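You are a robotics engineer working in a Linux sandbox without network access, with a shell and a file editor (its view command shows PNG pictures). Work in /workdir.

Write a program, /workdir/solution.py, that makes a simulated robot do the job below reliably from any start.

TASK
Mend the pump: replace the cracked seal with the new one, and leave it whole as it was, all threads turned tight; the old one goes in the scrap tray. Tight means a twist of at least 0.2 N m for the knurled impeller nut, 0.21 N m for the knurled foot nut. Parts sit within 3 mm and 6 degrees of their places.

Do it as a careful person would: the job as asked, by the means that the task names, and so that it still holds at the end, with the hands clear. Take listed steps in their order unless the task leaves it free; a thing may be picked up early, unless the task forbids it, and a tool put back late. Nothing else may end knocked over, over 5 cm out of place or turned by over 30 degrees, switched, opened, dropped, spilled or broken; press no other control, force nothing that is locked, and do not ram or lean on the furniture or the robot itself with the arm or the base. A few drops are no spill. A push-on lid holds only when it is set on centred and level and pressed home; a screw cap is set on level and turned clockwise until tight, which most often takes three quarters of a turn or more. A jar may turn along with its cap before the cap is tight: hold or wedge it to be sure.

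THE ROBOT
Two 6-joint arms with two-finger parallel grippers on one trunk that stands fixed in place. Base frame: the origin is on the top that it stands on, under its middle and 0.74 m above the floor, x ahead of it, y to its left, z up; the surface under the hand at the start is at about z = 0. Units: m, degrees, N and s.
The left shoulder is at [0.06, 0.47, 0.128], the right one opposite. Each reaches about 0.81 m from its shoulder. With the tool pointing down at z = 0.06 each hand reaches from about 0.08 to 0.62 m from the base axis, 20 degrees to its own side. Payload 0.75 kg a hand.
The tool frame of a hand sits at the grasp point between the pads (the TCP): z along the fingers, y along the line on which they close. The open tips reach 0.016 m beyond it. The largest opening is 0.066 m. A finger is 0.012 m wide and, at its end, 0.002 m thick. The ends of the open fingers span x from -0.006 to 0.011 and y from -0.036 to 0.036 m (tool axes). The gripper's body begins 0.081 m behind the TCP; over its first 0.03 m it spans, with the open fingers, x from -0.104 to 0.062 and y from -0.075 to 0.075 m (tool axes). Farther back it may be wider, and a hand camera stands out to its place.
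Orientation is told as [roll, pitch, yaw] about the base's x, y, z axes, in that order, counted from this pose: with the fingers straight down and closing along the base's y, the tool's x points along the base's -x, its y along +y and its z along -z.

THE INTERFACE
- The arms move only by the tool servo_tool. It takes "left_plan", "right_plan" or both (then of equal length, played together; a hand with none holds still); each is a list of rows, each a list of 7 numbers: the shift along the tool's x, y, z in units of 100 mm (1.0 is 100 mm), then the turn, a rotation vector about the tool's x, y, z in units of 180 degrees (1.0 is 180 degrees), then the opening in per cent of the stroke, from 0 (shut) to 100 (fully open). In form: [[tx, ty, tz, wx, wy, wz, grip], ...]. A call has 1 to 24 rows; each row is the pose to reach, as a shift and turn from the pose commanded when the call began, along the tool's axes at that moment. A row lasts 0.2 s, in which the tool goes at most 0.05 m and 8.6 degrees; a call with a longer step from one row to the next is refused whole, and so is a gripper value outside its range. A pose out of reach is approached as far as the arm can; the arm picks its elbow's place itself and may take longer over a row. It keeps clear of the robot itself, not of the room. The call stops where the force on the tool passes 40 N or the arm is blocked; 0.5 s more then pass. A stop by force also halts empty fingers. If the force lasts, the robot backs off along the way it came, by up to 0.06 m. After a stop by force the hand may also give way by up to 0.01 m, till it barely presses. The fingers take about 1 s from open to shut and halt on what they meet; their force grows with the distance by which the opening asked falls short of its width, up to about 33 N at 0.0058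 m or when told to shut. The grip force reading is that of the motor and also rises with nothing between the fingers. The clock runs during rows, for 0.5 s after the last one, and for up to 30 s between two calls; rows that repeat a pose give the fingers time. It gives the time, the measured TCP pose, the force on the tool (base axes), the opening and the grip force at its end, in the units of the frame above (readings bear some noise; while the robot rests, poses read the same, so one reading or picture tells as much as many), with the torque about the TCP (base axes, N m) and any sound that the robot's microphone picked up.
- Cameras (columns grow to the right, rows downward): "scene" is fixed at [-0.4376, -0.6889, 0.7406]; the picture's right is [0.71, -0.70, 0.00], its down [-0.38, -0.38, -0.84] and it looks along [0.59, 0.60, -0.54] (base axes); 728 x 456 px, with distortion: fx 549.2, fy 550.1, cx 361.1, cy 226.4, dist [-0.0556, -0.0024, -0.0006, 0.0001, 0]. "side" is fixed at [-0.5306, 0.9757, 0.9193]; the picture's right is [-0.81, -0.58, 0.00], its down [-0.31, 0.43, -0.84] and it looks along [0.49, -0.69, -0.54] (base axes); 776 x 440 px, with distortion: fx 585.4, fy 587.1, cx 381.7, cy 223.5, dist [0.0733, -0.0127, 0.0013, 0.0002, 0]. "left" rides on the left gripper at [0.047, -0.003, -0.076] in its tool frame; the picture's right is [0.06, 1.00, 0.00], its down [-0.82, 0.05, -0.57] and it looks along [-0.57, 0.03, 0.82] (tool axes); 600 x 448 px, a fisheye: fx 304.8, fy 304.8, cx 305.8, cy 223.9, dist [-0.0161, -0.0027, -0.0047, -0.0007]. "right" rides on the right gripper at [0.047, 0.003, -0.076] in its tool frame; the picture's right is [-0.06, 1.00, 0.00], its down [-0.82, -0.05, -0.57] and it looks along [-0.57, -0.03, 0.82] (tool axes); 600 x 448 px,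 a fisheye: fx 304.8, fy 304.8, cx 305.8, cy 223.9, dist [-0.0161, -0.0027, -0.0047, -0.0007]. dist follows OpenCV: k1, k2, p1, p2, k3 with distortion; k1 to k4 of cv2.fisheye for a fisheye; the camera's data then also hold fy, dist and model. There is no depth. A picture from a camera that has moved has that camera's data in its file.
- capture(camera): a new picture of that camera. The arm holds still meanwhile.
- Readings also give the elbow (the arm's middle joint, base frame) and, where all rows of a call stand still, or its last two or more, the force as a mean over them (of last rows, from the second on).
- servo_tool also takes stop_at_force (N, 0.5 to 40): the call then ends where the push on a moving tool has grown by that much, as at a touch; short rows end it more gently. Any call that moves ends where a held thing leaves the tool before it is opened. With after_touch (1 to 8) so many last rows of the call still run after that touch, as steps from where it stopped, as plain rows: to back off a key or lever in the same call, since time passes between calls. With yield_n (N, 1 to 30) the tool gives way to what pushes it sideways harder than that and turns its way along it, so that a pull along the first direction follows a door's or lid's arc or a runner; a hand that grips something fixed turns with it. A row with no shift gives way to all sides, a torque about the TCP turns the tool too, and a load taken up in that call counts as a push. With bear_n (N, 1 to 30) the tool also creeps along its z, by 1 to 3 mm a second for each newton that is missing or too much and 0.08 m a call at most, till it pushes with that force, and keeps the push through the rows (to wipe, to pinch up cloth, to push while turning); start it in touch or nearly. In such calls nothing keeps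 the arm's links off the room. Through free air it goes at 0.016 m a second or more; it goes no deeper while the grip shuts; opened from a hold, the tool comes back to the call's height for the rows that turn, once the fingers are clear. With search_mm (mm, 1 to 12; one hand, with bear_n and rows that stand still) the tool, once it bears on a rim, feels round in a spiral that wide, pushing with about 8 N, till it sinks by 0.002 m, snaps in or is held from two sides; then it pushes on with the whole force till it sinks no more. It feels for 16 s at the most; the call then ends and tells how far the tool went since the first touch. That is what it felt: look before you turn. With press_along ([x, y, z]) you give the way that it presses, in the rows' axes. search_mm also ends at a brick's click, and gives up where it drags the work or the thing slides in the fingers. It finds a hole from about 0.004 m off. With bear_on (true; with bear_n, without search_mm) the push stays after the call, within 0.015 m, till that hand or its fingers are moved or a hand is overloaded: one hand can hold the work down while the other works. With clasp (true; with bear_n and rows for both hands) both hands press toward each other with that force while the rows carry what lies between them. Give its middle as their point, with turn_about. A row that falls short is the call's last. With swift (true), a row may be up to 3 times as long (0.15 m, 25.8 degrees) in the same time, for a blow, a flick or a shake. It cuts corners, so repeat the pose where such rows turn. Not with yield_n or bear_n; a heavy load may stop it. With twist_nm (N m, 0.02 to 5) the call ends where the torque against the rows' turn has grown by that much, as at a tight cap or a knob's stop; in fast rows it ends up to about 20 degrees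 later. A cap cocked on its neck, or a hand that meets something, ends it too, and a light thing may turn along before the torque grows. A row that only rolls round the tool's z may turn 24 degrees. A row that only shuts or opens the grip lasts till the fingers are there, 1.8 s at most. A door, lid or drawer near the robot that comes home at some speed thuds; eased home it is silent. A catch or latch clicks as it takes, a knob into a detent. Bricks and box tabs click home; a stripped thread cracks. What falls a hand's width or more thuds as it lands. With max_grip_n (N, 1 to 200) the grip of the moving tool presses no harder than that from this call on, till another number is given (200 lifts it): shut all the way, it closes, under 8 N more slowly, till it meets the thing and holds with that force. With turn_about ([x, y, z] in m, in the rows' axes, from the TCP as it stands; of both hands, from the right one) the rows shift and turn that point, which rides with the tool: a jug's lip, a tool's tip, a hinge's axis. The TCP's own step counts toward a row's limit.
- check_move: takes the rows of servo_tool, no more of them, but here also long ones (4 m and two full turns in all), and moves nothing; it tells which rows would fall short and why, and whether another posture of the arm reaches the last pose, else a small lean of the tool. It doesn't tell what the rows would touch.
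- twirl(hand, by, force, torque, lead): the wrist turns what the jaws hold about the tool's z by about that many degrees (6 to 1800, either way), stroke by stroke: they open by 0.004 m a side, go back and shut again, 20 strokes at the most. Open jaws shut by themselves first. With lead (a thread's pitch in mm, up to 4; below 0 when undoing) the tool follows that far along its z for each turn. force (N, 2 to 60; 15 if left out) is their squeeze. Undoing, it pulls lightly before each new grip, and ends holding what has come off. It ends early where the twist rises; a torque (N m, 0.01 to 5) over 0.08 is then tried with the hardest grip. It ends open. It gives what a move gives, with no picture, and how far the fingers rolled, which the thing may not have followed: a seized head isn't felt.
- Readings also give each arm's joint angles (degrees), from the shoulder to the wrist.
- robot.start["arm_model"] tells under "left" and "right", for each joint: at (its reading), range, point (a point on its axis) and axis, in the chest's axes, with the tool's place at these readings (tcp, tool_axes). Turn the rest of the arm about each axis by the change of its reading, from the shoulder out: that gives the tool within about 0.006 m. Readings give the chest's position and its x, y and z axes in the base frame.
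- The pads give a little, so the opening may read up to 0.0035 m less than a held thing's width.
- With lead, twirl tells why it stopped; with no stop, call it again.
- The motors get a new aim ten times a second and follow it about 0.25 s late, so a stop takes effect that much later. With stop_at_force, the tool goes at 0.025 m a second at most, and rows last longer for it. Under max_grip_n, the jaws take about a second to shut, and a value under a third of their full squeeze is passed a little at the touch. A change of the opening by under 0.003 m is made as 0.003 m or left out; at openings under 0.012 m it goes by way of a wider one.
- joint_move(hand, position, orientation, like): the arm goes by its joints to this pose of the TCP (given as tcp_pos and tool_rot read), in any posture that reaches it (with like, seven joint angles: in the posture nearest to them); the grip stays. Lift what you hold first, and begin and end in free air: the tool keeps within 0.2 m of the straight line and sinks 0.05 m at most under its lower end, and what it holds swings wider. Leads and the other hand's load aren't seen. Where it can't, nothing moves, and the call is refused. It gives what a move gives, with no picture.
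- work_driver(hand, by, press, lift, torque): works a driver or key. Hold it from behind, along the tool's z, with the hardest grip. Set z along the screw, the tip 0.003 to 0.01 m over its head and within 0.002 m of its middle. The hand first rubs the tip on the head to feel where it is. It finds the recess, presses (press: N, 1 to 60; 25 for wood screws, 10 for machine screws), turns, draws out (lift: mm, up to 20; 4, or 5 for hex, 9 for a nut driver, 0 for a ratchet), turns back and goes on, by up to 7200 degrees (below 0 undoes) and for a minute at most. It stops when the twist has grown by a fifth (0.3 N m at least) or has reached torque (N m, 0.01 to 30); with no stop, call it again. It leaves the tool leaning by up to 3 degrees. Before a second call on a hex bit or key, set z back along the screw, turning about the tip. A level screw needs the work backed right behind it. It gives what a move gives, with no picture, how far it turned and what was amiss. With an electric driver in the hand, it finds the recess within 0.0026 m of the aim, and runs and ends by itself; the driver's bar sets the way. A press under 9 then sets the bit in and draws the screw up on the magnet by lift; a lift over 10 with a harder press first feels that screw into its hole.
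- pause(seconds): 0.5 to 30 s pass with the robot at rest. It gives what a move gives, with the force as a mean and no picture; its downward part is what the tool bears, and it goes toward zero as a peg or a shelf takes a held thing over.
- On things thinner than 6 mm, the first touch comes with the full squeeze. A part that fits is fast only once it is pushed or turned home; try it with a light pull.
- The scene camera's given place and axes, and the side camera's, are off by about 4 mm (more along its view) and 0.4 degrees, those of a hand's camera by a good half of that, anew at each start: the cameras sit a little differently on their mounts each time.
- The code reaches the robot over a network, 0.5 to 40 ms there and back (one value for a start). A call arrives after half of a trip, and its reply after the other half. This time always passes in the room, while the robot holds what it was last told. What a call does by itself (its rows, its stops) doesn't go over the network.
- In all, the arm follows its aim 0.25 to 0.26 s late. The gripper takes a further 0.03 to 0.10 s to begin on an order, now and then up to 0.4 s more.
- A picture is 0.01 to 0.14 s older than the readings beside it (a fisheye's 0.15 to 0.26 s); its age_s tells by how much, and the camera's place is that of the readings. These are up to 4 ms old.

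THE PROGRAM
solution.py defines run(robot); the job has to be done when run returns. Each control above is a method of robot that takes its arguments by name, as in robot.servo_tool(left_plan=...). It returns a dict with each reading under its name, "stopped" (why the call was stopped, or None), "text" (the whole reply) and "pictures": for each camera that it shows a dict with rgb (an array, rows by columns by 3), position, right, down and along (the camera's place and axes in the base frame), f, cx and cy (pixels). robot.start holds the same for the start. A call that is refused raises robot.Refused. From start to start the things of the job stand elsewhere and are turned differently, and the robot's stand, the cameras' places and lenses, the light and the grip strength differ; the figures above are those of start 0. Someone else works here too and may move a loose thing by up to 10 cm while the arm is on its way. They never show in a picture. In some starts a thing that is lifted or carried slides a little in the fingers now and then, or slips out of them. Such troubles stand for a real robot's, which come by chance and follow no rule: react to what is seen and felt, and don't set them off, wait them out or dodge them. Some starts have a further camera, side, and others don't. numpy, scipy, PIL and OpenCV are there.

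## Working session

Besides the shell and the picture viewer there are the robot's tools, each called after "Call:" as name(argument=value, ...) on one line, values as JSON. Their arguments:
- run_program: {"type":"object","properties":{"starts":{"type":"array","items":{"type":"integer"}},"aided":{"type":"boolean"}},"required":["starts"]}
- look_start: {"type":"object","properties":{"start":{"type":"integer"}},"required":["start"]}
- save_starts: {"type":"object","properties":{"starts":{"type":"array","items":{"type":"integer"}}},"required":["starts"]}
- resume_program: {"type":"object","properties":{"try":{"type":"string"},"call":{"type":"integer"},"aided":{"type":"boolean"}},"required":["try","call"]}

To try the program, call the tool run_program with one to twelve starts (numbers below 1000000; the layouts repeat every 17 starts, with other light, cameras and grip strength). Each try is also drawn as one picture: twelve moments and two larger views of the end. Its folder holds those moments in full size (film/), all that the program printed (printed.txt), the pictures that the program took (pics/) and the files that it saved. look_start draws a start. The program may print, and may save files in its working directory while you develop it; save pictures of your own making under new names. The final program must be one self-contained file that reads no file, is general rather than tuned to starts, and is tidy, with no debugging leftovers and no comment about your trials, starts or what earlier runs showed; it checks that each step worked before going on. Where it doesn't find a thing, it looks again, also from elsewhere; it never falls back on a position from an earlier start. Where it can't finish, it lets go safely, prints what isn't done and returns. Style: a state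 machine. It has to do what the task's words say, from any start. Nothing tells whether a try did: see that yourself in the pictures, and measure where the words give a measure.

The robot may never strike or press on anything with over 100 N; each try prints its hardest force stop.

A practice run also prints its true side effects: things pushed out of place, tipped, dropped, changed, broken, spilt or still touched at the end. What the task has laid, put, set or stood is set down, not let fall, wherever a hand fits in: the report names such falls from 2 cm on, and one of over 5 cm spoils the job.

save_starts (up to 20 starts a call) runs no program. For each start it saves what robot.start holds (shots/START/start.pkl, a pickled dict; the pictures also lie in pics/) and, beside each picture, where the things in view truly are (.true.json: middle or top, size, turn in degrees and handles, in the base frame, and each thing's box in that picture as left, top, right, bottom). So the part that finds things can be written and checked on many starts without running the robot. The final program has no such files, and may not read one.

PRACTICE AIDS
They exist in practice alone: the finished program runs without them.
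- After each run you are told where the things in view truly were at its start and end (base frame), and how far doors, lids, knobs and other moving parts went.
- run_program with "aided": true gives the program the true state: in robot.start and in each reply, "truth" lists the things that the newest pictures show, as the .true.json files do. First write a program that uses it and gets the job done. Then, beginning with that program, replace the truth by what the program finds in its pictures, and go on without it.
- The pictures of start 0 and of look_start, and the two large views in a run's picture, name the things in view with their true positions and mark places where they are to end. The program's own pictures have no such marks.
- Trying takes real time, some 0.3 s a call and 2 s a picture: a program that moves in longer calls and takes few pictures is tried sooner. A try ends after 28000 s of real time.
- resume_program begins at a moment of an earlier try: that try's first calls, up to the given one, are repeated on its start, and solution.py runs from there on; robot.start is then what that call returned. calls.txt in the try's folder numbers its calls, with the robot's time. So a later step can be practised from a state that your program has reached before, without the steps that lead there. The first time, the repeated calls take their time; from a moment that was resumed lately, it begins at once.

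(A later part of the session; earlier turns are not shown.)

Call:
run_program(starts=[30,18])

```text
start 30: the program ran to its end; ended at 672 s after 516 calls; force stops 5, the hardest at 52 N; side effects: none; picture: runs/018_start30/film.png
truly, at the start (base frame, m): new seal middle [0.156, -0.009, 0.007], turned -29.0 degrees; suction plate middle [0.145, 0.1, 0.134], turned -90.0 degrees; strainer basket middle [0.145, 0.1, 0.15], turned -90.0 degrees; stud spacer middle [0.145, 0.166, 0.137], turned -90.0 degrees; stud spacer middle [0.145, 0.034, 0.137], turned -90.0 degrees; knurled foot nut middle [0.145, 0.166, 0.161], turned -90.0 degrees; knurled foot nut middle [0.145, 0.034, 0.161], turned -90.0 degrees; scrap tray top [0.22, -0.16, 0.008], turned -90.0 degrees; drainage pump leaflet middle [0.512, 0.357, 0.133], turned -92.0 degrees; scrap tray middle [0.22, -0.16, 0.022], turned -90.0 degrees
truly, at the end (base frame, m): new seal middle [0.156, -0.009, 0.007], turned -29.0 degrees; open impeller middle [0.319, 0.328, 0.012], turned -46.0 degrees; suction plate middle [0.299, 0.185, 0.01], turned 71.0 degrees; strainer basket middle [0.178, 0.268, 0.02], turned 32.0 degrees; stud spacer middle [0.077, 0.279, 0.007], turned -45.0 degrees; stud spacer middle [0.321, 0.077, 0.007], turned -39.0 degrees; knurled foot nut middle [0.209, 0.375, 0.013], turned -132.0 degrees; knurled foot nut middle [0.381, 0.099, 0.013], turned -143.0 degrees; knurled impeller nut middle [0.27, 0.416, 0.007], turned -126.0 degrees; cracked seal middle [0.22, -0.157, 0.015], turned 47.0 degrees; scrap tray top [0.22, -0.16, 0.008], turned -90.0 degrees; drainage pump leaflet middle [0.512, 0.357, 0.133], turned -92.0 degrees
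park: stopped in row 2 (left hand): the force on the tool passed its limit at 40 N (the readings are from after the stop); the commanded pose is now the measured one
park: stopped in row 2 (left hand): the force on the tool passed its limit at 52 N (the readings are from after the stop); the commanded pose is now the measured one
park: stopped in row 2 (left hand): the force on the tool passed its limit at 43 N (the readings are from after the stop); the commanded pose is now the measured one
park: stopped in row 2 (left hand): the force on the tool passed its limit at 48 N (the readings are from after the stop); the commanded pose is now the measured one
park: stopped in row 2 (left hand): the force on the tool passed its limit at 40 N (the readings are from after the stop); the commanded pose is now the measured one
fetch: the left arm does not reach [0.152 0.015 0.19 ]
fetch: the left arm does not reach [0.154 0.006 0.17 ]
recover: the left arm does not reach [0.292 0.205 0.387]
recover: the left arm does not reach [0.292 0.205 0.387]
recover: the left arm does not reach [0.292 0.205 0.388]
recover: the left arm does not reach [0.292 0.205 0.387]
recover: the left arm does not reach [0.292 0.205 0.388]
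recover: the left arm does not reach [0.292 0.205 0.388]
UNDONE 9 troubles 13 t 672 real 536

start 18: the program ran to its end; ended at 1188 s after 1005 calls; force stops 0; side effects: none; picture: runs/018_start18/film.png
truly, at the start (base frame, m): new seal middle [0.1, -0.162, 0.007], turned 75.0 degrees; suction plate middle [0.145, 0.0, 0.134], turned -90.0 degrees; strainer basket middle [0.145, 0.0, 0.15], turned -90.0 degrees; stud spacer middle [0.145, 0.066, 0.137], turned -90.0 degrees; stud spacer middle [0.145, -0.066, 0.137], turned -90.0 degrees; knurled foot nut middle [0.145, 0.066, 0.161], turned -90.0 degrees; knurled foot nut middle [0.145, -0.066, 0.161], turned -90.0 degrees; scrap tray top [0.22, -0.26, 0.008], turned -90.0 degrees; scrap tray middle [0.22, -0.26, 0.022], turned -90.0 degrees; drainage pump leaflet middle [0.51, 0.341, 0.133], turned -89.0 degrees
truly, at the end (base frame, m): new seal middle [0.145, 0.0, 0.103], turned 78.0 degrees; open impeller middle [0.145, 0.0, 0.122], turned -101.0 degrees; suction plate middle [0.309, 0.118, 0.01], turned -115.0 degrees; strainer basket middle [0.189, 0.168, 0.02], turned 23.0 degrees; stud spacer middle [0.079, 0.178, 0.007], turned -39.0 degrees; stud spacer middle [0.199, -0.121, 0.007], turned 113.0 degrees; knurled foot nut middle [0.239, 0.268, 0.013], turned -138.0 degrees; knurled foot nut middle [0.329, -0.094, 0.013], turned 163.0 degrees; knurled impeller nut middle [0.145, 0.0, 0.141], turned -59.0 degrees; cracked seal middle [0.218, -0.257, 0.015], turned -112.0 degrees; scrap tray top [0.22, -0.26, 0.008], turned -90.0 degrees; scrap tray middle [0.22, -0.26, 0.022], turned -90.0 degrees; drainage pump leaflet middle [0.51, 0.341, 0.133], turned -89.0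 degrees
fit: the impeller does not go down
tighten: the impeller nut takes only 0.00 N m
tighten: the impeller nut takes only 0.00 N m
tighten: the impeller nut takes only 0.00 N m
tighten: the impeller nut takes only 0.00 N m
tighten: the impeller nut takes only 0.00 N m
tighten: the impeller nut takes only 0.00 N m
UNDONE 7 troubles 7 t 1188 real 993
```

```bash
cd /workdir; grep -h -E "==|FOUND|ERR|PRINT|!!|CRASH" runs/018*start30/log.txt | cut -c1-170 | sed 's/np.float64//;s/array//' | head -120
```

```text
   0      0 == SURVEY None [0s]
  70     92   FOUND pump (([146.2, 102.6,  -0.9]), (-0.3))
  70     92   FOUND tray (([ 222.3, -159. ,    0. ]), (-90.3))
  70     92   FOUND leaflet (([518.3, 360.5,   0. ]), (-90.4))
  70     92   FOUND seal (([156.3,  -7.5,   2.1]), (-0.0))
  70     92   ERR left [ 1.2  0.3 -0.1 -3.5 -0.7 -0.1] 0.2 -1.6 3.0 -0.1 0.1 -0.1 [0. 0. 0.] 0.0
  70     92   ERR right [-0.7 -0.5  0.2  1.3  2.2  2.6] -0.8 -1.0 1.1 -0.0 0.2 0.2 [6.4 3.4 0.2] -0.1
  70     92 == UNSCREW foot nut [82s]
 113    177 == PARK foot nut [143s]
 128    194 == UNSCREW foot nut [157s]
 176    278 == PARK foot nut [214s]
 192    295 == LIFT_OFF strainer [228s]
 201    306 == PARK strainer [235s]
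 217    323 == LIFT_OFF spacer [249s]
 229    337 == PARK spacer [258s]
 245    353 == LIFT_OFF spacer [270s]
 255    363 == PARK spacer [277s]
 268    376    !! servo_tool stopped in row 2 (left hand): the force on the tool passed its limit at 40 N (the readings are from after the stop); the commanded pose is no
 268    376 PRINT park: stopped in row 2 (left hand): the force on the tool passed its limit at 40 N (the readings are from after the stop); the commanded pose is now the
 268    376 == RECOVER spacer [288s]
 270    378 == PARK spacer [290s]
 282    391    !! servo_tool stopped in row 2 (left hand): the force on the tool passed its limit at 52 N (the readings are from after the stop); the commanded pose is no
 282    391 PRINT park: stopped in row 2 (left hand): the force on the tool passed its limit at 52 N (the readings are from after the stop); the commanded pose is now the
 282    391 == RECOVER spacer [301s]
 284    393 == PARK spacer [302s]
 295    404    !! servo_tool stopped in row 2 (left hand): the force on the tool passed its limit at 43 N (the readings are from after the stop); the commanded pose is no
 295    404 PRINT park: stopped in row 2 (left hand): the force on the tool passed its limit at 43 N (the readings are from after the stop); the commanded pose is now the
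 295    404 == RECOVER spacer [313s]
 297    406 == PARK spacer [314s]
 308    416    !! servo_tool stopped in row 2 (left hand): the force on the tool passed its limit at 48 N (the readings are from after the stop); the commanded pose is no
 308    416 PRINT park: stopped in row 2 (left hand): the force on the tool passed its limit at 48 N (the readings are from after the stop); the commanded pose is now the
 308    416 == RECOVER spacer [323s]
 310    418 == PARK spacer [325s]
 322    428    !! servo_tool stopped in row 2 (left hand): the force on the tool passed its limit at 40 N (the readings are from after the stop); the commanded pose is no
 322    428 PRINT park: stopped in row 2 (left hand): the force on the tool passed its limit at 40 N (the readings are from after the stop); the commanded pose is now the
 322    428 == RECOVER spacer [335s]
 324    430 == SEARCH spacer [336s]
 329    436 == LIFT_OFF suction plate [341s]
 340    447 == PARK suction plate [351s]
 355    464 == UNSCREW impeller nut [369s]
 401    551 == PARK impeller nut [429s]
 419    570 == LIFT_OFF impeller [447s]
 428    580 == PARK impeller [454s]
 443    595 == LIFT_OFF cracked seal [469s]
 455    608 == PARK cracked seal [478s]
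 471    622 == FETCH cracked seal [493s]
 486    640 == SCRAP cracked seal [506s]
 504    658 == FETCH new seal [527s]
 506    662 PRINT fetch: the left arm does not reach [0.152 0.015 0.19 ]
 506    662 == RECOVER new seal [530s]
 508    664 == FETCH new seal [531s]
 509    665 PRINT fetch: the left arm does not reach [0.154 0.006 0.17 ]
 509    665 == RECOVER new seal [532s]
 510    666 PRINT recover: the left arm does not reach [0.292 0.205 0.387]
 510    666 == RECOVER new seal [533s]
 511    667 PRINT recover: the left arm does not reach [0.292 0.205 0.387]
 511    667 == RECOVER new seal [533s]
 512    668 PRINT recover: the left arm does not reach [0.292 0.205 0.388]
 512    668 == RECOVER new seal [534s]
 513    669 PRINT recover: the left arm does not reach [0.292 0.205 0.387]
 513    669 == RECOVER new seal [534s]
 514    670 PRINT recover: the left arm does not reach [0.292 0.205 0.388]
 514    670 == RECOVER new seal [535s]
 515    671 PRINT recover: the left arm does not reach [0.292 0.205 0.388]
 515    671 == GIVE_UP new seal [536s]
 515    671 == WITHDRAW new seal [536s]
 516    672 PRINT UNDONE 9 troubles 13 t 672 real 536
```

```bash
cd /workdir; awk '$1>=70 && $1<=130' runs/018*start30/log.txt | cut -c1-150; echo ...; awk '$1>=245 && $1<=282' runs/018*start30/log.txt | cut -c1-150
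```

```text
  70     92   look right [ 207. -182.  193.] rolled -2 tilt 0
  70     92     match red 1 [ 225. -155.] -96 0.88
  70     92     fit ['TRAY'] sup 0.90 n 329 4.3 -2.3 -0.4 0.1 0.0 5.7
  70     92     find new seal 29 None
  70     92     find new seal 32 None
  70     92     find new seal 35 [156.  -8.   2.]
  70     92   FOUND pump (array([146.2, 102.6,  -0.9]), np.float64(-0.3))
  70     92   FOUND tray (array([ 222.3, -159. ,    0. ]), np.float64(-90.3))
  70     92   FOUND leaflet (array([518.3, 360.5,   0. ]), np.float64(-90.4))
  70     92   FOUND seal (array([156.3,  -7.5,   2.1]), np.float64(-0.0))
  70     92   ERR left [ 1.2  0.3 -0.1 -3.5 -0.7 -0.1] 0.2 -1.6 3.0 -0.1 0.1 -0.1 [0. 0. 0.] 0.0
  70     92   ERR right [-0.7 -0.5  0.2  1.3  2.2  2.6] -0.8 -1.0 1.1 -0.0 0.2 0.2 [6.4 3.4 0.2] -0.1
  70     92 == UNSCREW foot nut [82s]
  77    106   look left [144.  35. 200.] rolled 160 tilt 0
  77    106     fit ['BODY'] sup 0.79 n 420 0.2 0.3 -0.1 0.1 0.0 0.1
  78    107     settle 0.2 -0.9 0.7 -0.1 0.2 -0.2
  79    109     shut w 26.4 z 176.9 grip 33.1 [ 0.5 -3.4  0.1]
  80    110     roll -35 -> 126 T 0.04 w 26.4 [145.8  35.7 177. ] [-0.6 -0.7  1. ]
  81    111     twist 0.04
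  82    114     roll -286 -> -160 T 0.03 w 26.4 [146.1  36.  177.7] [-0.3 -2.8  0.3]
  84    118     settle 0.8 -0.5 -0.1 -0.2 0.0 0.0
  85    120     shut w 26.1 z 177.9 grip 33.4 [  2.6 -10.7   2.6]
  86    123     roll -320 -> -160 T 0.03 w 25.8 [146.   35.8 178.7] [-0.1 -3.3  0.2]
  88    128     settle 0.6 -0.8 0.1 -0.5 -0.2 0.0
  89    130     shut w 26.4 z 179.3 grip 33.5 [ 1.  -9.8  2.8]
  90    133     roll -320 -> -159 T 0.05 w 26.1 [146.   35.4 180.2] [ 0.8 -5.9 -0.3]
  92    138     settle 0.9 -0.5 -0.3 -0.7 -0.4 0.0
  93    139     shut w 26.4 z 179.3 grip 32.7 [  2.3 -13.1   4.9]
  94    142     roll -320 -> -160 T 0.04 w 26.4 [145.9  35.7 179.6] [ 0.3 -3.8 -2.4]
  96    147     settle 0.5 -0.7 -1.4 -0.9 -0.5 0.0
  97    148     shut w 25.8 z 179.9 grip 32.9 [ 2.1 -8.4  1.2]
  98    152     roll -320 -> -160 T 0.02 w 25.8 [145.9  35.5 180.8] [ 0.9 -4.6  0.3]
 101    157     settle -0.3 1.0 -0.9 -0.6 -0.4 -0.5
 102    159     shut w 26.4 z 181.7 grip 33.0 [ 0.2 -5.7 -0.2]
 103    162     roll -320 -> -159 T 0.04 w 26.4 [146.1  37.2 182.1] [ 0.8 -4.2  0.5]
 104    163     push 0.0 -0.0 -5.9 0.1 -0.0 0.2 z 182.2 F [ -2.    7.5 -22.4]
 109    170     settle -0.1 0.0 3.1 -0.4 0.1 -0.1
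 110    172     shut w 26.4 z 186.7 grip 33.2 [ 1.3 -4.8  3. ]
 111    175     roll -320 -> -160 T 0.02 w 26.4 [145.9  36.8 187.5] [ 1.2 -1.6  0. ]
 112    176     push -0.2 -0.1 0.9 -0.0 -0.0 0.3 z 194.4 F [-1.4  6.9 -5.8]
 113    177     push 0.2 0.2 0.5 0.0 0.0 0.0 z 206.9 F [-1.4  6.8 -5.7]
 113    177 == PARK foot nut [143s]
 117    184   look left [379. 100.  56.] rolled -0 tilt 1
 117    184     fit ['FOOT_NUT'] sup 0.82 n 127 0.4 -0.1 1.6 -0.2 1.6 0.0
 117    184     fit ['FOOT_NUT'] sup 0.77 n 127 0.4 -0.1 1.7 -0.3 1.7 0.0
 117    184     hold [ 0.9 -0.  33.7] tilt 1.4
 119    186     settle -1.8 -0.0 -3.3 0.3 0.5 0.0
 120    186     push 1.2 -0.3 0.6 -0.2 -0.2 -0.1 z 36.6 F [ 4.9 -5.7  0.4]
 121    187     push 1.5 0.6 -1.3 0.2 -0.3 0.0 z 32.5 F [-3.4  2.8  0.9]
 122    188     push 1.3 0.9 0.3 0.1 -0.2 -0.4 z 31.8 F [-6.5  7.7  3.6]
 123    189     push 1.4 0.9 2.5 0.0 -0.1 -0.4 z 31.6 F [-0.2  1.1  9.2]
 124    190     push 1.7 0.4 4.8 -0.1 -0.2 0.1 z 31.7 F [-0.8  2.2 13.3]
 126    193     push 2.1 -0.2 -2.0 0.2 -0.0 -0.2 z 74.6 F [ 1.1 -1.1 -6.3]
 128    194   look left [384. 100.  75.] rolled 0 tilt 2
 128    194     fit ['FOOT_NUT'] sup 0.70 n 119 0.6 -0.8 0.4 -0.1 -0.0 -0.0
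 128    194 == UNSCREW foot nut [157s]
...
 245    353   look left [325.  78.  63.] rolled -30 tilt 1
 245    353     fit ['SPACER'] sup 0.77 n 98 -0.2 0.4 0.2 -0.0 -0.0 0.0
 245    353 == LIFT_OFF spacer [270s]
 251    359   look left [148. 170. 176.] rolled -0 tilt 0
 251    359     fit ['BODY'] sup 0.88 n 473 -0.4 0.1 0.1 -0.0 0.1 -0.0
 253    361     settle 0.4 0.1 -1.3 -0.0 0.2 0.0
 254    362     shut w 15.9 z 148.5 grip 33.1 [ 0.2 -0.5 -0.3]
 255    363     push -0.6 -1.4 1.9 -0.2 -0.3 -0.2 z 188.2 F [-0.2 -0.5 -6.1]
 255    363 == PARK spacer [277s]
 260    369   look left [ 84. 282.  44.] rolled -59 tilt 1
 260    369     fit ['SPACER'] sup 0.66 n 93 -1.0 0.3 0.4 0.2 0.6 -0.0
 260    369     fit ['SPACER'] sup 0.67 n 93 -1.1 0.3 0.6 0.4 0.6 -0.0
 260    369     hold [-0.9  0.3 19.6] tilt 0.6
 261    370     settle 0.5 -0.9 -0.6 0.2 0.2 0.2
 262    371     push -0.3 -0.8 -0.8 0.2 -0.1 0.0 z 23.8 F [1.4 0.5 3. ]
 263    372     push -0.2 -3.0 0.8 -0.4 -0.2 0.0 z 23.0 F [ 0.8 -0.9  4.1]
 264    372     push -0.5 -1.9 -0.4 -0.1 -0.1 -0.0 z 19.5 F [ 0.5 -0.8  4.3]
 265    373     push -0.0 -2.0 0.8 -0.2 -0.1 -0.0 z 18.4 F [ 0.9  2.1 17.9]
 266    374     push -0.3 -3.1 2.9 -0.6 -0.1 0.2 z 18.1 F [ 1.1  9.7 30.1]
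 267    375     push -0.5 -4.3 3.9 -0.7 -0.2 0.2 z 16.9 F [ 0.9  9.9 32.8]
 268    376    !! servo_tool stopped in row 2 (left hand): the force on the tool passed its limit at 40 N (the readings are from after the stop); the 
 268    376 PRINT park: stopped in row 2 (left hand): the force on the tool passed its limit at 40 N (the readings are from after the stop); the comma
 268    376 == RECOVER spacer [288s]
 270    378     push -0.2 -2.1 0.6 -0.4 0.1 0.3 z 28.5 F [-1.3 -0.2 -6.9]
 270    378 == PARK spacer [290s]
 275    384   look left [ 80. 281.  44.] rolled 31 tilt 0
 275    384     fit ['SPACER'] sup 0.71 n 93 -0.1 -0.2 -2.1 -0.2 0.2 0.0
 275    384     fit ['SPACER'] sup 0.71 n 92 0.1 -0.2 -2.5 -0.4 0.3 0.0
 275    384     hold [-1.   0.1 17.4] tilt 0.8
 276    385     settle -1.0 1.5 0.2 0.2 0.1 0.2
 277    386     push 0.4 -0.1 -1.3 0.2 -0.1 -0.2 z 21.9 F [0.  0.3 5.3]
 278    387     push -0.0 -0.6 -1.0 0.0 -0.1 0.3 z 19.8 F [-0.1 -2.3  4.2]
 279    388     push -0.0 -0.2 -1.0 -0.0 0.1 0.2 z 17.4 F [ 0.4 -0.7  5.4]
 280    389     push 0.1 -0.6 0.1 -0.2 -0.2 -0.1 z 16.0 F [-0.2  0.9 11. ]
 281    390     push 0.0 -0.8 2.3 -0.4 -0.2 -0.1 z 15.8 F [ 0.1 11.  34.6]
 282    391    !! servo_tool stopped in row 2 (left hand): the force on the tool passed its limit at 52 N (the readings are from after the stop); the 
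 282    391 PRINT park: stopped in row 2 (left hand): the force on the tool passed its limit at 52 N (the readings are from after the stop); the comma
 282    391 == RECOVER spacer [301s]
```

```bash
cd /workdir; grep -h -E "==|FOUND|ERR|PRINT|!!|CRASH" runs/018*start18/log.txt | cut -c1-120 | sed 's/np.float64//;s/array//' | head -60
```

```text
   0      0 == SURVEY None [0s]
  70     94   FOUND pump (([146.9,   1.7,  -0.5]), (0.0))
  70     94   FOUND tray (([ 230., -255.,    0.]), (100.0))
  70     94   FOUND leaflet (([514.3, 345.4,   0. ]), (-87.2))
  70     94   FOUND seal (([ 101.8, -160.2,    1.6]), (0.0))
  70     94   ERR left [ 0.3  0.1 -0.2 -1.4 -0.  -0.9] 0.5 -0.4 0.5 -0.1 0.3 -0.1 [0. 0. 0.] 0.0
  70     94   ERR right [-0.2 -0.6  0.3  1.3  0.9  0.2] 1.0 -0.1 0.6 0.1 -0.0 0.1 [ 6.3  3.4 -0.2] 0.0
  70     94 == UNSCREW foot nut [78s]
 115    176 == PARK foot nut [139s]
 130    195 == UNSCREW foot nut [154s]
 171    277 == PARK foot nut [209s]
 186    294 == LIFT_OFF strainer [223s]
 198    307 == PARK strainer [233s]
 213    324 == LIFT_OFF spacer [247s]
 225    339 == PARK spacer [256s]
 240    357 == LIFT_OFF spacer [270s]
 252    373 == PARK spacer [280s]
 267    388 == LIFT_OFF suction plate [292s]
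 279    402 == PARK suction plate [301s]
 294    417 == UNSCREW impeller nut [315s]
 343    504 == PARK impeller nut [380s]
 358    521 == LIFT_OFF impeller [396s]
 369    533 == PARK impeller [404s]
 384    548 == LIFT_OFF cracked seal [418s]
 393    561 == SCRAP cracked seal [426s]
 412    578 == FETCH new seal [443s]
 427    592 == FIT new seal [453s]
 448    612 == CHECK new seal [473s]
 452    616 == FETCH impeller [477s]
 466    632 == FIT impeller [489s]
 486    651 PRINT fit: the impeller does not go down
 486    651 == RECOVER impeller [509s]
 488    653 == FIT impeller [511s]
 510    672 == CHECK impeller [535s]
 514    676 == FETCH impeller nut [539s]
 526    688 == FIT impeller nut [549s]
 547    710 == SCREW_DOWN impeller nut [570s]
 573    773    !! servo_tool stopped in row 14 (left hand): the torque grew by the amount asked; the commanded pose is n
 573    773 == TIGHTEN impeller nut [616s]
 633    827 PRINT tighten: the impeller nut takes only 0.00 N m
 633    827 == RECOVER impeller nut [666s]
 636    830 == SCREW_DOWN impeller nut [669s]
 645    842    !! servo_tool stopped in row 2 (left hand): the torque grew by the amount asked; the commanded pose is no
 645    842 == TIGHTEN impeller nut [679s]
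 704    895 PRINT tighten: the impeller nut takes only 0.00 N m
 704    895 == RECOVER impeller nut [735s]
 707    898 == SCREW_DOWN impeller nut [737s]
 716    911    !! servo_tool stopped in row 2 (left hand): the torque grew by the amount asked; the commanded pose is no
 716    911 == TIGHTEN impeller nut [746s]
 779    967 PRINT tighten: the impeller nut takes only 0.00 N m
 779    967 == RECOVER impeller nut [795s]
 782    971 == SCREW_DOWN impeller nut [798s]
 791    983    !! servo_tool stopped in row 2 (left hand): the torque grew by the amount asked; the commanded pose is no
 791    983 == TIGHTEN impeller nut [807s]
 854   1040 PRINT tighten: the impeller nut takes only 0.00 N m
 854   1040 == RECOVER impeller nut [860s]
 857   1043 == SCREW_DOWN impeller nut [863s]
 867   1056    !! servo_tool stopped in row 2 (left hand): the torque grew by the amount asked; the commanded pose is no
 867   1056 == TIGHTEN impeller nut [875s]
 927   1110 PRINT tighten: the impeller nut takes only 0.00 N m
```

```bash
cd /workdir; awk '$1>=412 && $1<=600' runs/018*start18/log.txt | cut -c1-130 | cut -c1-5,12- | tr -s ' '
```

```text
 412 look right [ 219. -255. 74.] rolled -0 tilt 1
 412 fit ['SEAL'] sup 0.83 n 103 -0.7 -0.9 0.3 0.1 -0.0 -0.0
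 412 == FETCH new seal [443s]
 418 look right [ 101. -161. 72.] rolled 63 tilt 0
 418 fit ['SEAL'] sup 0.79 n 104 1.0 -1.1 -1.7 0.0 -0.3 -0.0
 421 look right [ 106. -161. 43.] rolled 63 tilt 0
 421 fit ['SEAL'] sup 0.72 n 103 0.2 0.1 0.0 0.1 -0.2 -0.0
 425 settle 0.1 -0.0 -1.9 0.3 -0.3 -0.1
 426 shut w 27.2 z 19.1 grip 32.7 [0.1 2.6 0.5]
 427 push -0.7 1.4 2.4 0.3 0.2 0.2 z 46.4 F [ 0.6 2.6 -5.7]
 427 == FIT new seal [453s]
 432 look right [147. 2. 178.] rolled 60 tilt 0
 432 fit ['SEAL'] sup 0.80 n 98 -1.7 -0.2 -0.1 0.1 -4.0 0.0
 432 fit ['SEAL'] sup 0.79 n 98 -1.9 -0.3 0.2 0.3 -5.1 0.0
 432 hold [-2. -0.3 19. ] tilt 3.6
 432 fit ['BODY'] sup 0.88 n 289 -0.0 0.5 -0.1 -0.0 -0.0 0.1
 433 settle 0.7 -0.3 -0.3 -0.2 0.1 -0.1
 435 look right [147. 1. 172.] rolled 59 tilt 4
 435 fit ['SEAL'] sup 0.81 n 98 -0.2 -0.0 0.3 -0.0 -0.9 -0.0
 435 fit ['SEAL'] sup 0.72 n 96 -2.8 -0.1 3.1 -0.1 -9.2 -0.0
 435 hold [-2.3 -0.3 19.3] tilt 4.5
 435 fit ['BODY'] sup 0.90 n 294 0.3 0.2 0.1 -0.0 -0.0 0.0
 439 settle 0.2 -0.4 -3.5 -0.3 0.2 0.1
 440 push 0.4 0.6 0.2 0.1 -0.1 0.1 z 162.9 F [2.1 9.6 3. ]
 441 push -0.8 1.2 0.8 0.1 -0.1 0.1 z 161.6 F [3.3 8.6 3.4]
 442 push -0.6 0.4 0.1 0.1 -0.1 0.1 z 159.0 F [1.8 8.6 2.7]
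 443 push -0.4 0.7 1.1 0.1 -0.1 0.1 z 158.1 F [1.4 8.8 2.5]
 444 push -0.4 0.5 0.4 -0.0 0.1 -0.1 z 120.4 F [-1. 0.8 4.4]
 445 push -0.2 -0.0 -0.9 -0.0 0.1 -0.1 z 117.3 F [-0.6 2.1 4.2]
 446 push -0.1 0.4 0.1 0.1 0.0 0.0 z 116.1 F [-0.5 6.9 8.2]
 447 push -0.1 0.8 1.4 0.2 -0.0 0.0 z 115.2 F [ 0.6 3.4 10.1]
 448 push -0.1 0.7 3.6 0.4 -0.2 0.0 z 115.2 F [-0.8 -2.7 8.2]
 448 == CHECK new seal [473s]
 450 push -0.0 0.6 -2.1 -0.4 -0.1 -0.2 z 177.9 F [ 1.3 1.9 -5. ]
 452 look right [146. 3. 178.] rolled 59 tilt 4
 452 fit ['BODY'] sup 0.91 n 315 -0.1 0.1 0.2 -0.0 -0.0 0.0
 452 fit ['SEAL'] sup 0.90 n 87 0.1 0.2 0.9 -0.3 -0.7 0.0
 452 == FETCH impeller [477s]
 457 look left [124. 261. 85.] rolled -1 tilt 1
 457 fit ['IMPELLER'] sup 0.96 n 154 0.0 0.1 -0.4 -0.2 0.1 0.0
 460 look left [122. 261. 49.] rolled -0 tilt 1
 460 fit ['IMPELLER'] sup 0.89 n 141 0.1 -0.0 0.7 -0.1 0.1 0.0
 464 settle 0.1 -0.1 -1.9 -0.0 -0.0 -0.1
 465 shut w 23.0 z 30.8 grip 33.1 [ 0.8 -2.3 0.1]
 466 push -0.4 1.6 -1.3 0.2 0.1 0.2 z 54.5 F [ 0.9 -0.5 -9.5]
 466 == FIT impeller [489s]
 471 look left [148. 0. 187.] rolled -0 tilt 1
 471 fit ['IMPELLER'] sup 0.93 n 134 0.3 -0.0 -0.3 0.0 0.2 -0.0
 471 fit ['IMPELLER'] sup 0.93 n 134 0.4 -0.0 -0.3 0.0 0.2 -0.0
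 471 hold [ 0.6 -0. 30.9] tilt 0.2
 471 fit ['BODY'] sup 0.86 n 199 0.1 0.1 -0.1 0.0 -0.0 0.0
 473 settle -0.9 0.3 -1.2 0.1 0.2 -0.2
 475 look left [147. 2. 183.] rolled 0 tilt 0
 475 fit ['IMPELLER'] sup 0.95 n 134 0.0 -0.0 -0.0 0.0 -0.0 -0.0
 475 fit ['IMPELLER'] sup 0.95 n 134 0.0 -0.0 -0.0 0.0 -0.0 -0.0
 475 hold [ 0.6 -0.1 30.8] tilt 0.2
 475 fit ['BODY'] sup 0.88 n 205 0.1 0.0 0.2 -0.0 -0.0 0.0
 479 settle -0.3 -0.0 0.3 -0.1 -0.0 0.1
 480 push -0.6 -0.5 0.4 -0.2 0.2 -0.3 z 177.9 F [ 2.2 -7.7 1.5]
 481 push -0.3 -0.8 2.6 -0.3 0.1 -0.3 z 177.8 F [ 1.2 -7.7 3.1]
 482 push -0.4 -0.2 1.4 -0.2 0.1 -0.3 z 174.3 F [ 1.2 -10.4 2.2]
 483 push -0.1 -0.9 2.3 -0.3 0.1 -0.3 z 173.0 F [ 1.8 -9.1 3.8]
 484 push -0.1 -1.2 3.2 -0.4 0.0 -0.3 z 171.6 F [ 2.1 -7.4 3. ]
 485 push -0.5 -0.1 3.8 -0.5 0.0 -0.3 z 149.2 F [ 1.4 -6.1 2.1]
 486 push -0.6 0.0 3.2 -0.4 0.0 -0.3 z 150.1 F [-1.7 11. -7.3]
 486 PRINT fit: the impeller does not go down
 486 == RECOVER impeller [509s]
 488 push 0.1 -0.0 0.5 0.0 -0.1 -0.0 z 188.9 F [ 0.5 -2.1 -8.1]
 488 == FIT impeller [511s]
 491 look left [147. 2. 197.] rolled -0 tilt 1
 491 fit ['IMPELLER'] sup 0.93 n 134 -0.0 -0.0 0.0 0.0 -0.1 -0.0
 491 fit ['IMPELLER'] sup 0.93 n 134 -0.0 0.0 0.0 0.0 -0.1 -0.0
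 491 hold [ 0.6 -0.1 30.9] tilt 0.1
 491 fit ['BODY'] sup 0.83 n 189 -0.0 0.1 -0.0 0.0 -0.0 0.0
 495 settle 0.3 1.5 -1.9 0.4 -0.2 -0.1
 497 look left [148. 3. 182.] rolled -0 tilt 1
 497 fit ['IMPELLER'] sup 0.94 n 134 -0.0 0.0 -0.0 -0.0 0.1 -0.0
 497 fit ['IMPELLER'] sup 0.94 n 134 -0.0 0.0 -0.0 -0.0 0.1 -0.0
 497 hold [ 0.6 -0.1 30.9] tilt 0.2
 497 fit ['BODY'] sup 0.88 n 201 -0.2 -0.1 -0.1 0.0 -0.0 -0.0
 501 settle -0.5 1.2 -1.3 0.5 0.1 0.0
 502 push -0.6 0.4 -1.5 0.2 0.2 0.0 z 174.2 F [ 1.6 -14.1 1. ]
 503 push 0.5 0.2 -1.7 0.2 -0.2 -0.0 z 171.5 F [ 2.8 -13.3 1.8]
 504 push -0.2 0.0 -0.0 0.1 0.0 -0.0 z 170.8 F [ 2. -10.6 2. ]
 505 push -0.3 0.0 -0.0 0.0 0.0 -0.0 z 168.4 F [ 3.1 -11.6 1.8]
 506 push -0.6 -0.4 0.7 -0.3 -0.0 -0.0 z 146.1 F [ 0.5 -2.6 2.6]
 507 push -0.7 -0.2 -0.5 -0.2 0.1 0.1 z 143.4 F [-0.6 1. 1.5]
 508 push -0.3 -0.4 -0.8 -0.3 -0.0 0.1 z 140.8 F [ 0.5 -6.7 4.4]
 509 push -0.3 -0.3 1.3 -0.3 -0.0 0.1 z 140.7 F [ 0.4 -6.3 5.6]
 510 push -0.3 -0.7 3.5 -0.5 -0.1 0.2 z 140.6 F [ 1.1 -8. 11.2]
 510 == CHECK impeller [535s]
 512 push 0.4 -0.3 -2.3 0.2 0.0 0.1 z 177.7 F [ 0.1 0.6 -6.2]
 514 look left [148. 0. 178.] rolled -1 tilt 1
 514 fit ['BODY'] sup 0.88 n 265 -0.0 -0.3 0.3 -0.0 -0.0 0.0
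 514 fit ['IMPELLER'] sup 0.88 n 137 0.5 -0.1 -0.1 -0.3 0.2 -0.0
 514 == FETCH impeller nut [539s]
 520 look left [312. 242. 68.] rolled -1 tilt 0
 520 fit ['IMPELLER_NUT'] sup 0.83 n 115 -0.0 -0.4 0.6 -0.0 -0.1 0.0
 523 look left [311. 242. 40.] rolled -2 tilt 0
 523 fit ['IMPELLER_NUT'] sup 0.86 n 115 -0.1 0.1 -0.4 -0.0 -0.0 0.0
 524 settle 0.1 0.1 0.6 -0.2 -0.1 0.2
 525 shut w 24.3 z 19.6 grip 33.0 [ 0.7 -0.9 -0.4]
 526 push -0.7 0.2 -1.4 0.1 0.2 0.1 z 43.3 F [-0.7 0.6 -8. ]
 526 == FIT impeller nut [549s]
 531 look left [148. 1. 179.] rolled -161 tilt 1
 531 fit ['IMPELLER_NUT'] sup 0.83 n 115 -0.7 0.0 0.2 0.1 0.3 -0.0
 531 fit ['IMPELLER_NUT'] sup 0.82 n 115 -0.8 0.0 0.3 0.1 0.4 -0.0
 531 hold [-0.6 0. 20.8] tilt 0.5
 531 fit ['BODY'] sup 0.86 n 348 -0.3 -0.2 0.1 -0.0 0.0 -0.0
 535 settle 0.4 -0.7 3.1 -0.3 -0.2 -0.1
 537 look left [147. -0. 177.] rolled -161 tilt 0
 537 fit ['IMPELLER_NUT'] sup 0.85 n 115 -0.1 -0.0 0.1 0.1 -0.1 -0.0
 537 fit ['IMPELLER_NUT'] sup 0.85 n 115 -0.1 -0.0 0.2 0.1 -0.1 -0.0
 537 hold [-0.7 -0. 20.9] tilt 0.4
 537 fit ['BODY'] sup 0.85 n 342 -0.1 -0.1 -0.0 0.0 -0.0 -0.0
 541 settle 0.3 -0.7 -1.8 -0.4 0.0 0.3
 542 push 0.4 1.5 -0.7 0.2 0.1 -0.6 z 165.1 F [-0.7 0.8 0.8]
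 543 push 0.7 0.3 1.2 -0.2 0.0 -0.2 z 165.1 F [-2.1 12.7 -4.6]
 544 push -0.4 0.7 0.1 -0.0 0.1 -0.3 z 162.1 F [-0.1 -4.7 4. ]
 545 push 0.0 0.3 1.6 -0.1 0.1 -0.2 z 161.8 F [ 0.4 -4.4 4.3]
 546 push 0.0 0.5 2.9 -0.2 0.1 -0.2 z 161.2 F [-0.5 0.5 6.7]
 547 push 0.0 0.5 4.8 -0.3 0.0 -0.2 z 161.2 F [ 0.4 -5.6 13.1]
 547 == SCREW_DOWN impeller nut [570s]
 548 roll 320 -> 159 T -0.04 w 24.3 [146.8 1.6 159.7] [-0.1 -3.5 11. ]
 549 push 0.0 0.1 -5.8 0.0 0.0 -0.1 z 159.9 F [ -1.6 10.1 -23.1]
 551 settle -0.0 0.4 -0.6 0.2 0.0 -0.0
 552 shut w 24.6 z 159.4 grip 33.0 [ 0.5 -4.2 0.1]
 553 roll 320 -> 160 T -0.03 w 24.6 [146.5 2.2 158.6] [ 0.7 -3.8 1.2]
 555 settle 0.2 1.0 -0.5 0.1 0.1 -0.0
 556 shut w 24.3 z 158.2 grip 32.8 [ 1.8 -11.4 1.9]
 557 roll 320 -> 160 T -0.02 w 24.3 [146.5 2. 157.2] [ 1.6 -6.7 -0.3]
 559 settle -0.4 0.3 0.0 -0.2 0.3 0.0
 560 shut w 24.3 z 157.7 grip 32.9 [ 1.9 -10.8 2.8]
 561 roll 320 -> 160 T -0.04 w 24.3 [146.8 1.5 156.8] [-0.2 -4.5 1.1]
 563 settle -0.2 0.4 0.4 -0.2 0.4 0.0
 564 shut w 24.6 z 157.1 grip 32.9 [ 0.8 -12.1 1.6]
 565 roll 320 -> 160 T -0.04 w 24.6 [146.7 1.6 156.3] [ 1.5 -5.4 -0.5]
 567 settle -0.0 -0.3 0.9 -0.5 0.5 0.0
 568 shut w 24.6 z 156.7 grip 32.7 [ 2. -11.9 3.2]
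 569 roll 320 -> 160 T -0.06 w 24.3 [147.5 0.4 156.1] [ 0.9 -8.7 0.8]
 571 settle 0.0 -0.8 1.4 -0.9 0.9 0.0
 572 shut w 24.6 z 155.6 grip 33.5 [ 0.8 -6.1 0.3]
 573 !! servo_tool stopped in row 14 (left hand): the torque grew by the amount asked; the commanded pose is now the mea
 573 roll 320 -> 109 T 0.07 w 24.3 [149. 1.7 155.1] [-0.7 5.5 0.4]
 573 == TIGHTEN impeller nut [616s]
 577 twist -0.06
 580 settle -0.2 0.2 6.4 -0.8 -0.2 -0.2
 581 shut w 24.3 z 159.8 grip 33.3 [-1.9 11.4 -0.7]
 582 roll 3 -> -32 T -0.16 w 24.3 [148. 0.3 159.8] [-1.2 1.9 0.2]
 583 roll 3 -> -29 T -0.22 w 24.3 [147.9 0.3 159.8] [-0.1 -2.2 -1.3]
 584 roll 3 -> -26 T -0.23 w 24.3 [147.9 0.2 159.8] [ 0. -1.8 -0.5]
 585 roll 3 -> -23 T -0.30 w 24.3 [147.8 0.2 159.8] [-0.8 -1. 0.9]
 586 roll 3 -> -21 T -0.35 w 24.3 [147.7 0.1 159.8] [-0.7 -1.4 -0.7]
 587 roll 3 -> -18 T -0.48 w 24.3 [147.7 0.1 159.8] [-1.3 -0.8 1.5]
 588 roll 3 -> -15 T -0.42 w 24.6 [147.6 -0. 159.8] [-1.1 -0.4 -0.7]
 589 roll 3 -> -12 T -0.37 w 24.6 [147.4 -0.3 159.9] [ 0.3 -6.8 3.6]
 590 roll 3 -> -9 T -0.39 w 24.6 [147.4 -0.5 159.9] [ 0.8 -7.2 3.2]
 591 roll 3 -> -6 T -0.32 w 24.6 [147.3 -0.8 159.9] [ 0.7 -9. 3. ]
 594 settle -0.3 -0.3 1.2 -0.0 0.0 0.1
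 595 shut w 25.0 z 155.2 grip 33.2 [-0.1 2.6 -0.2]
 596 roll 3 -> -30 T -0.19 w 25.0 [148.2 -0.2 155.1] [-0.5 -0.3 -0.9]
 597 roll 3 -> -27 T -0.17 w 24.6 [148. -0.3 155.2] [-1.3 5.9 0.4]
 598 roll 3 -> -24 T -0.20 w 24.3 [147.9 -0.4 155.1] [-1.4 1.3 0.3]
 599 roll 3 -> -22 T -0.29 w 24.3 [147.9 -0.4 155.2] [-1.4 1.6 0.2]
 600 roll 3 -> -19 T -0.38 w 24.3 [147.8 -0.6 155.2] [-0.3 -1.9 0.5]
```

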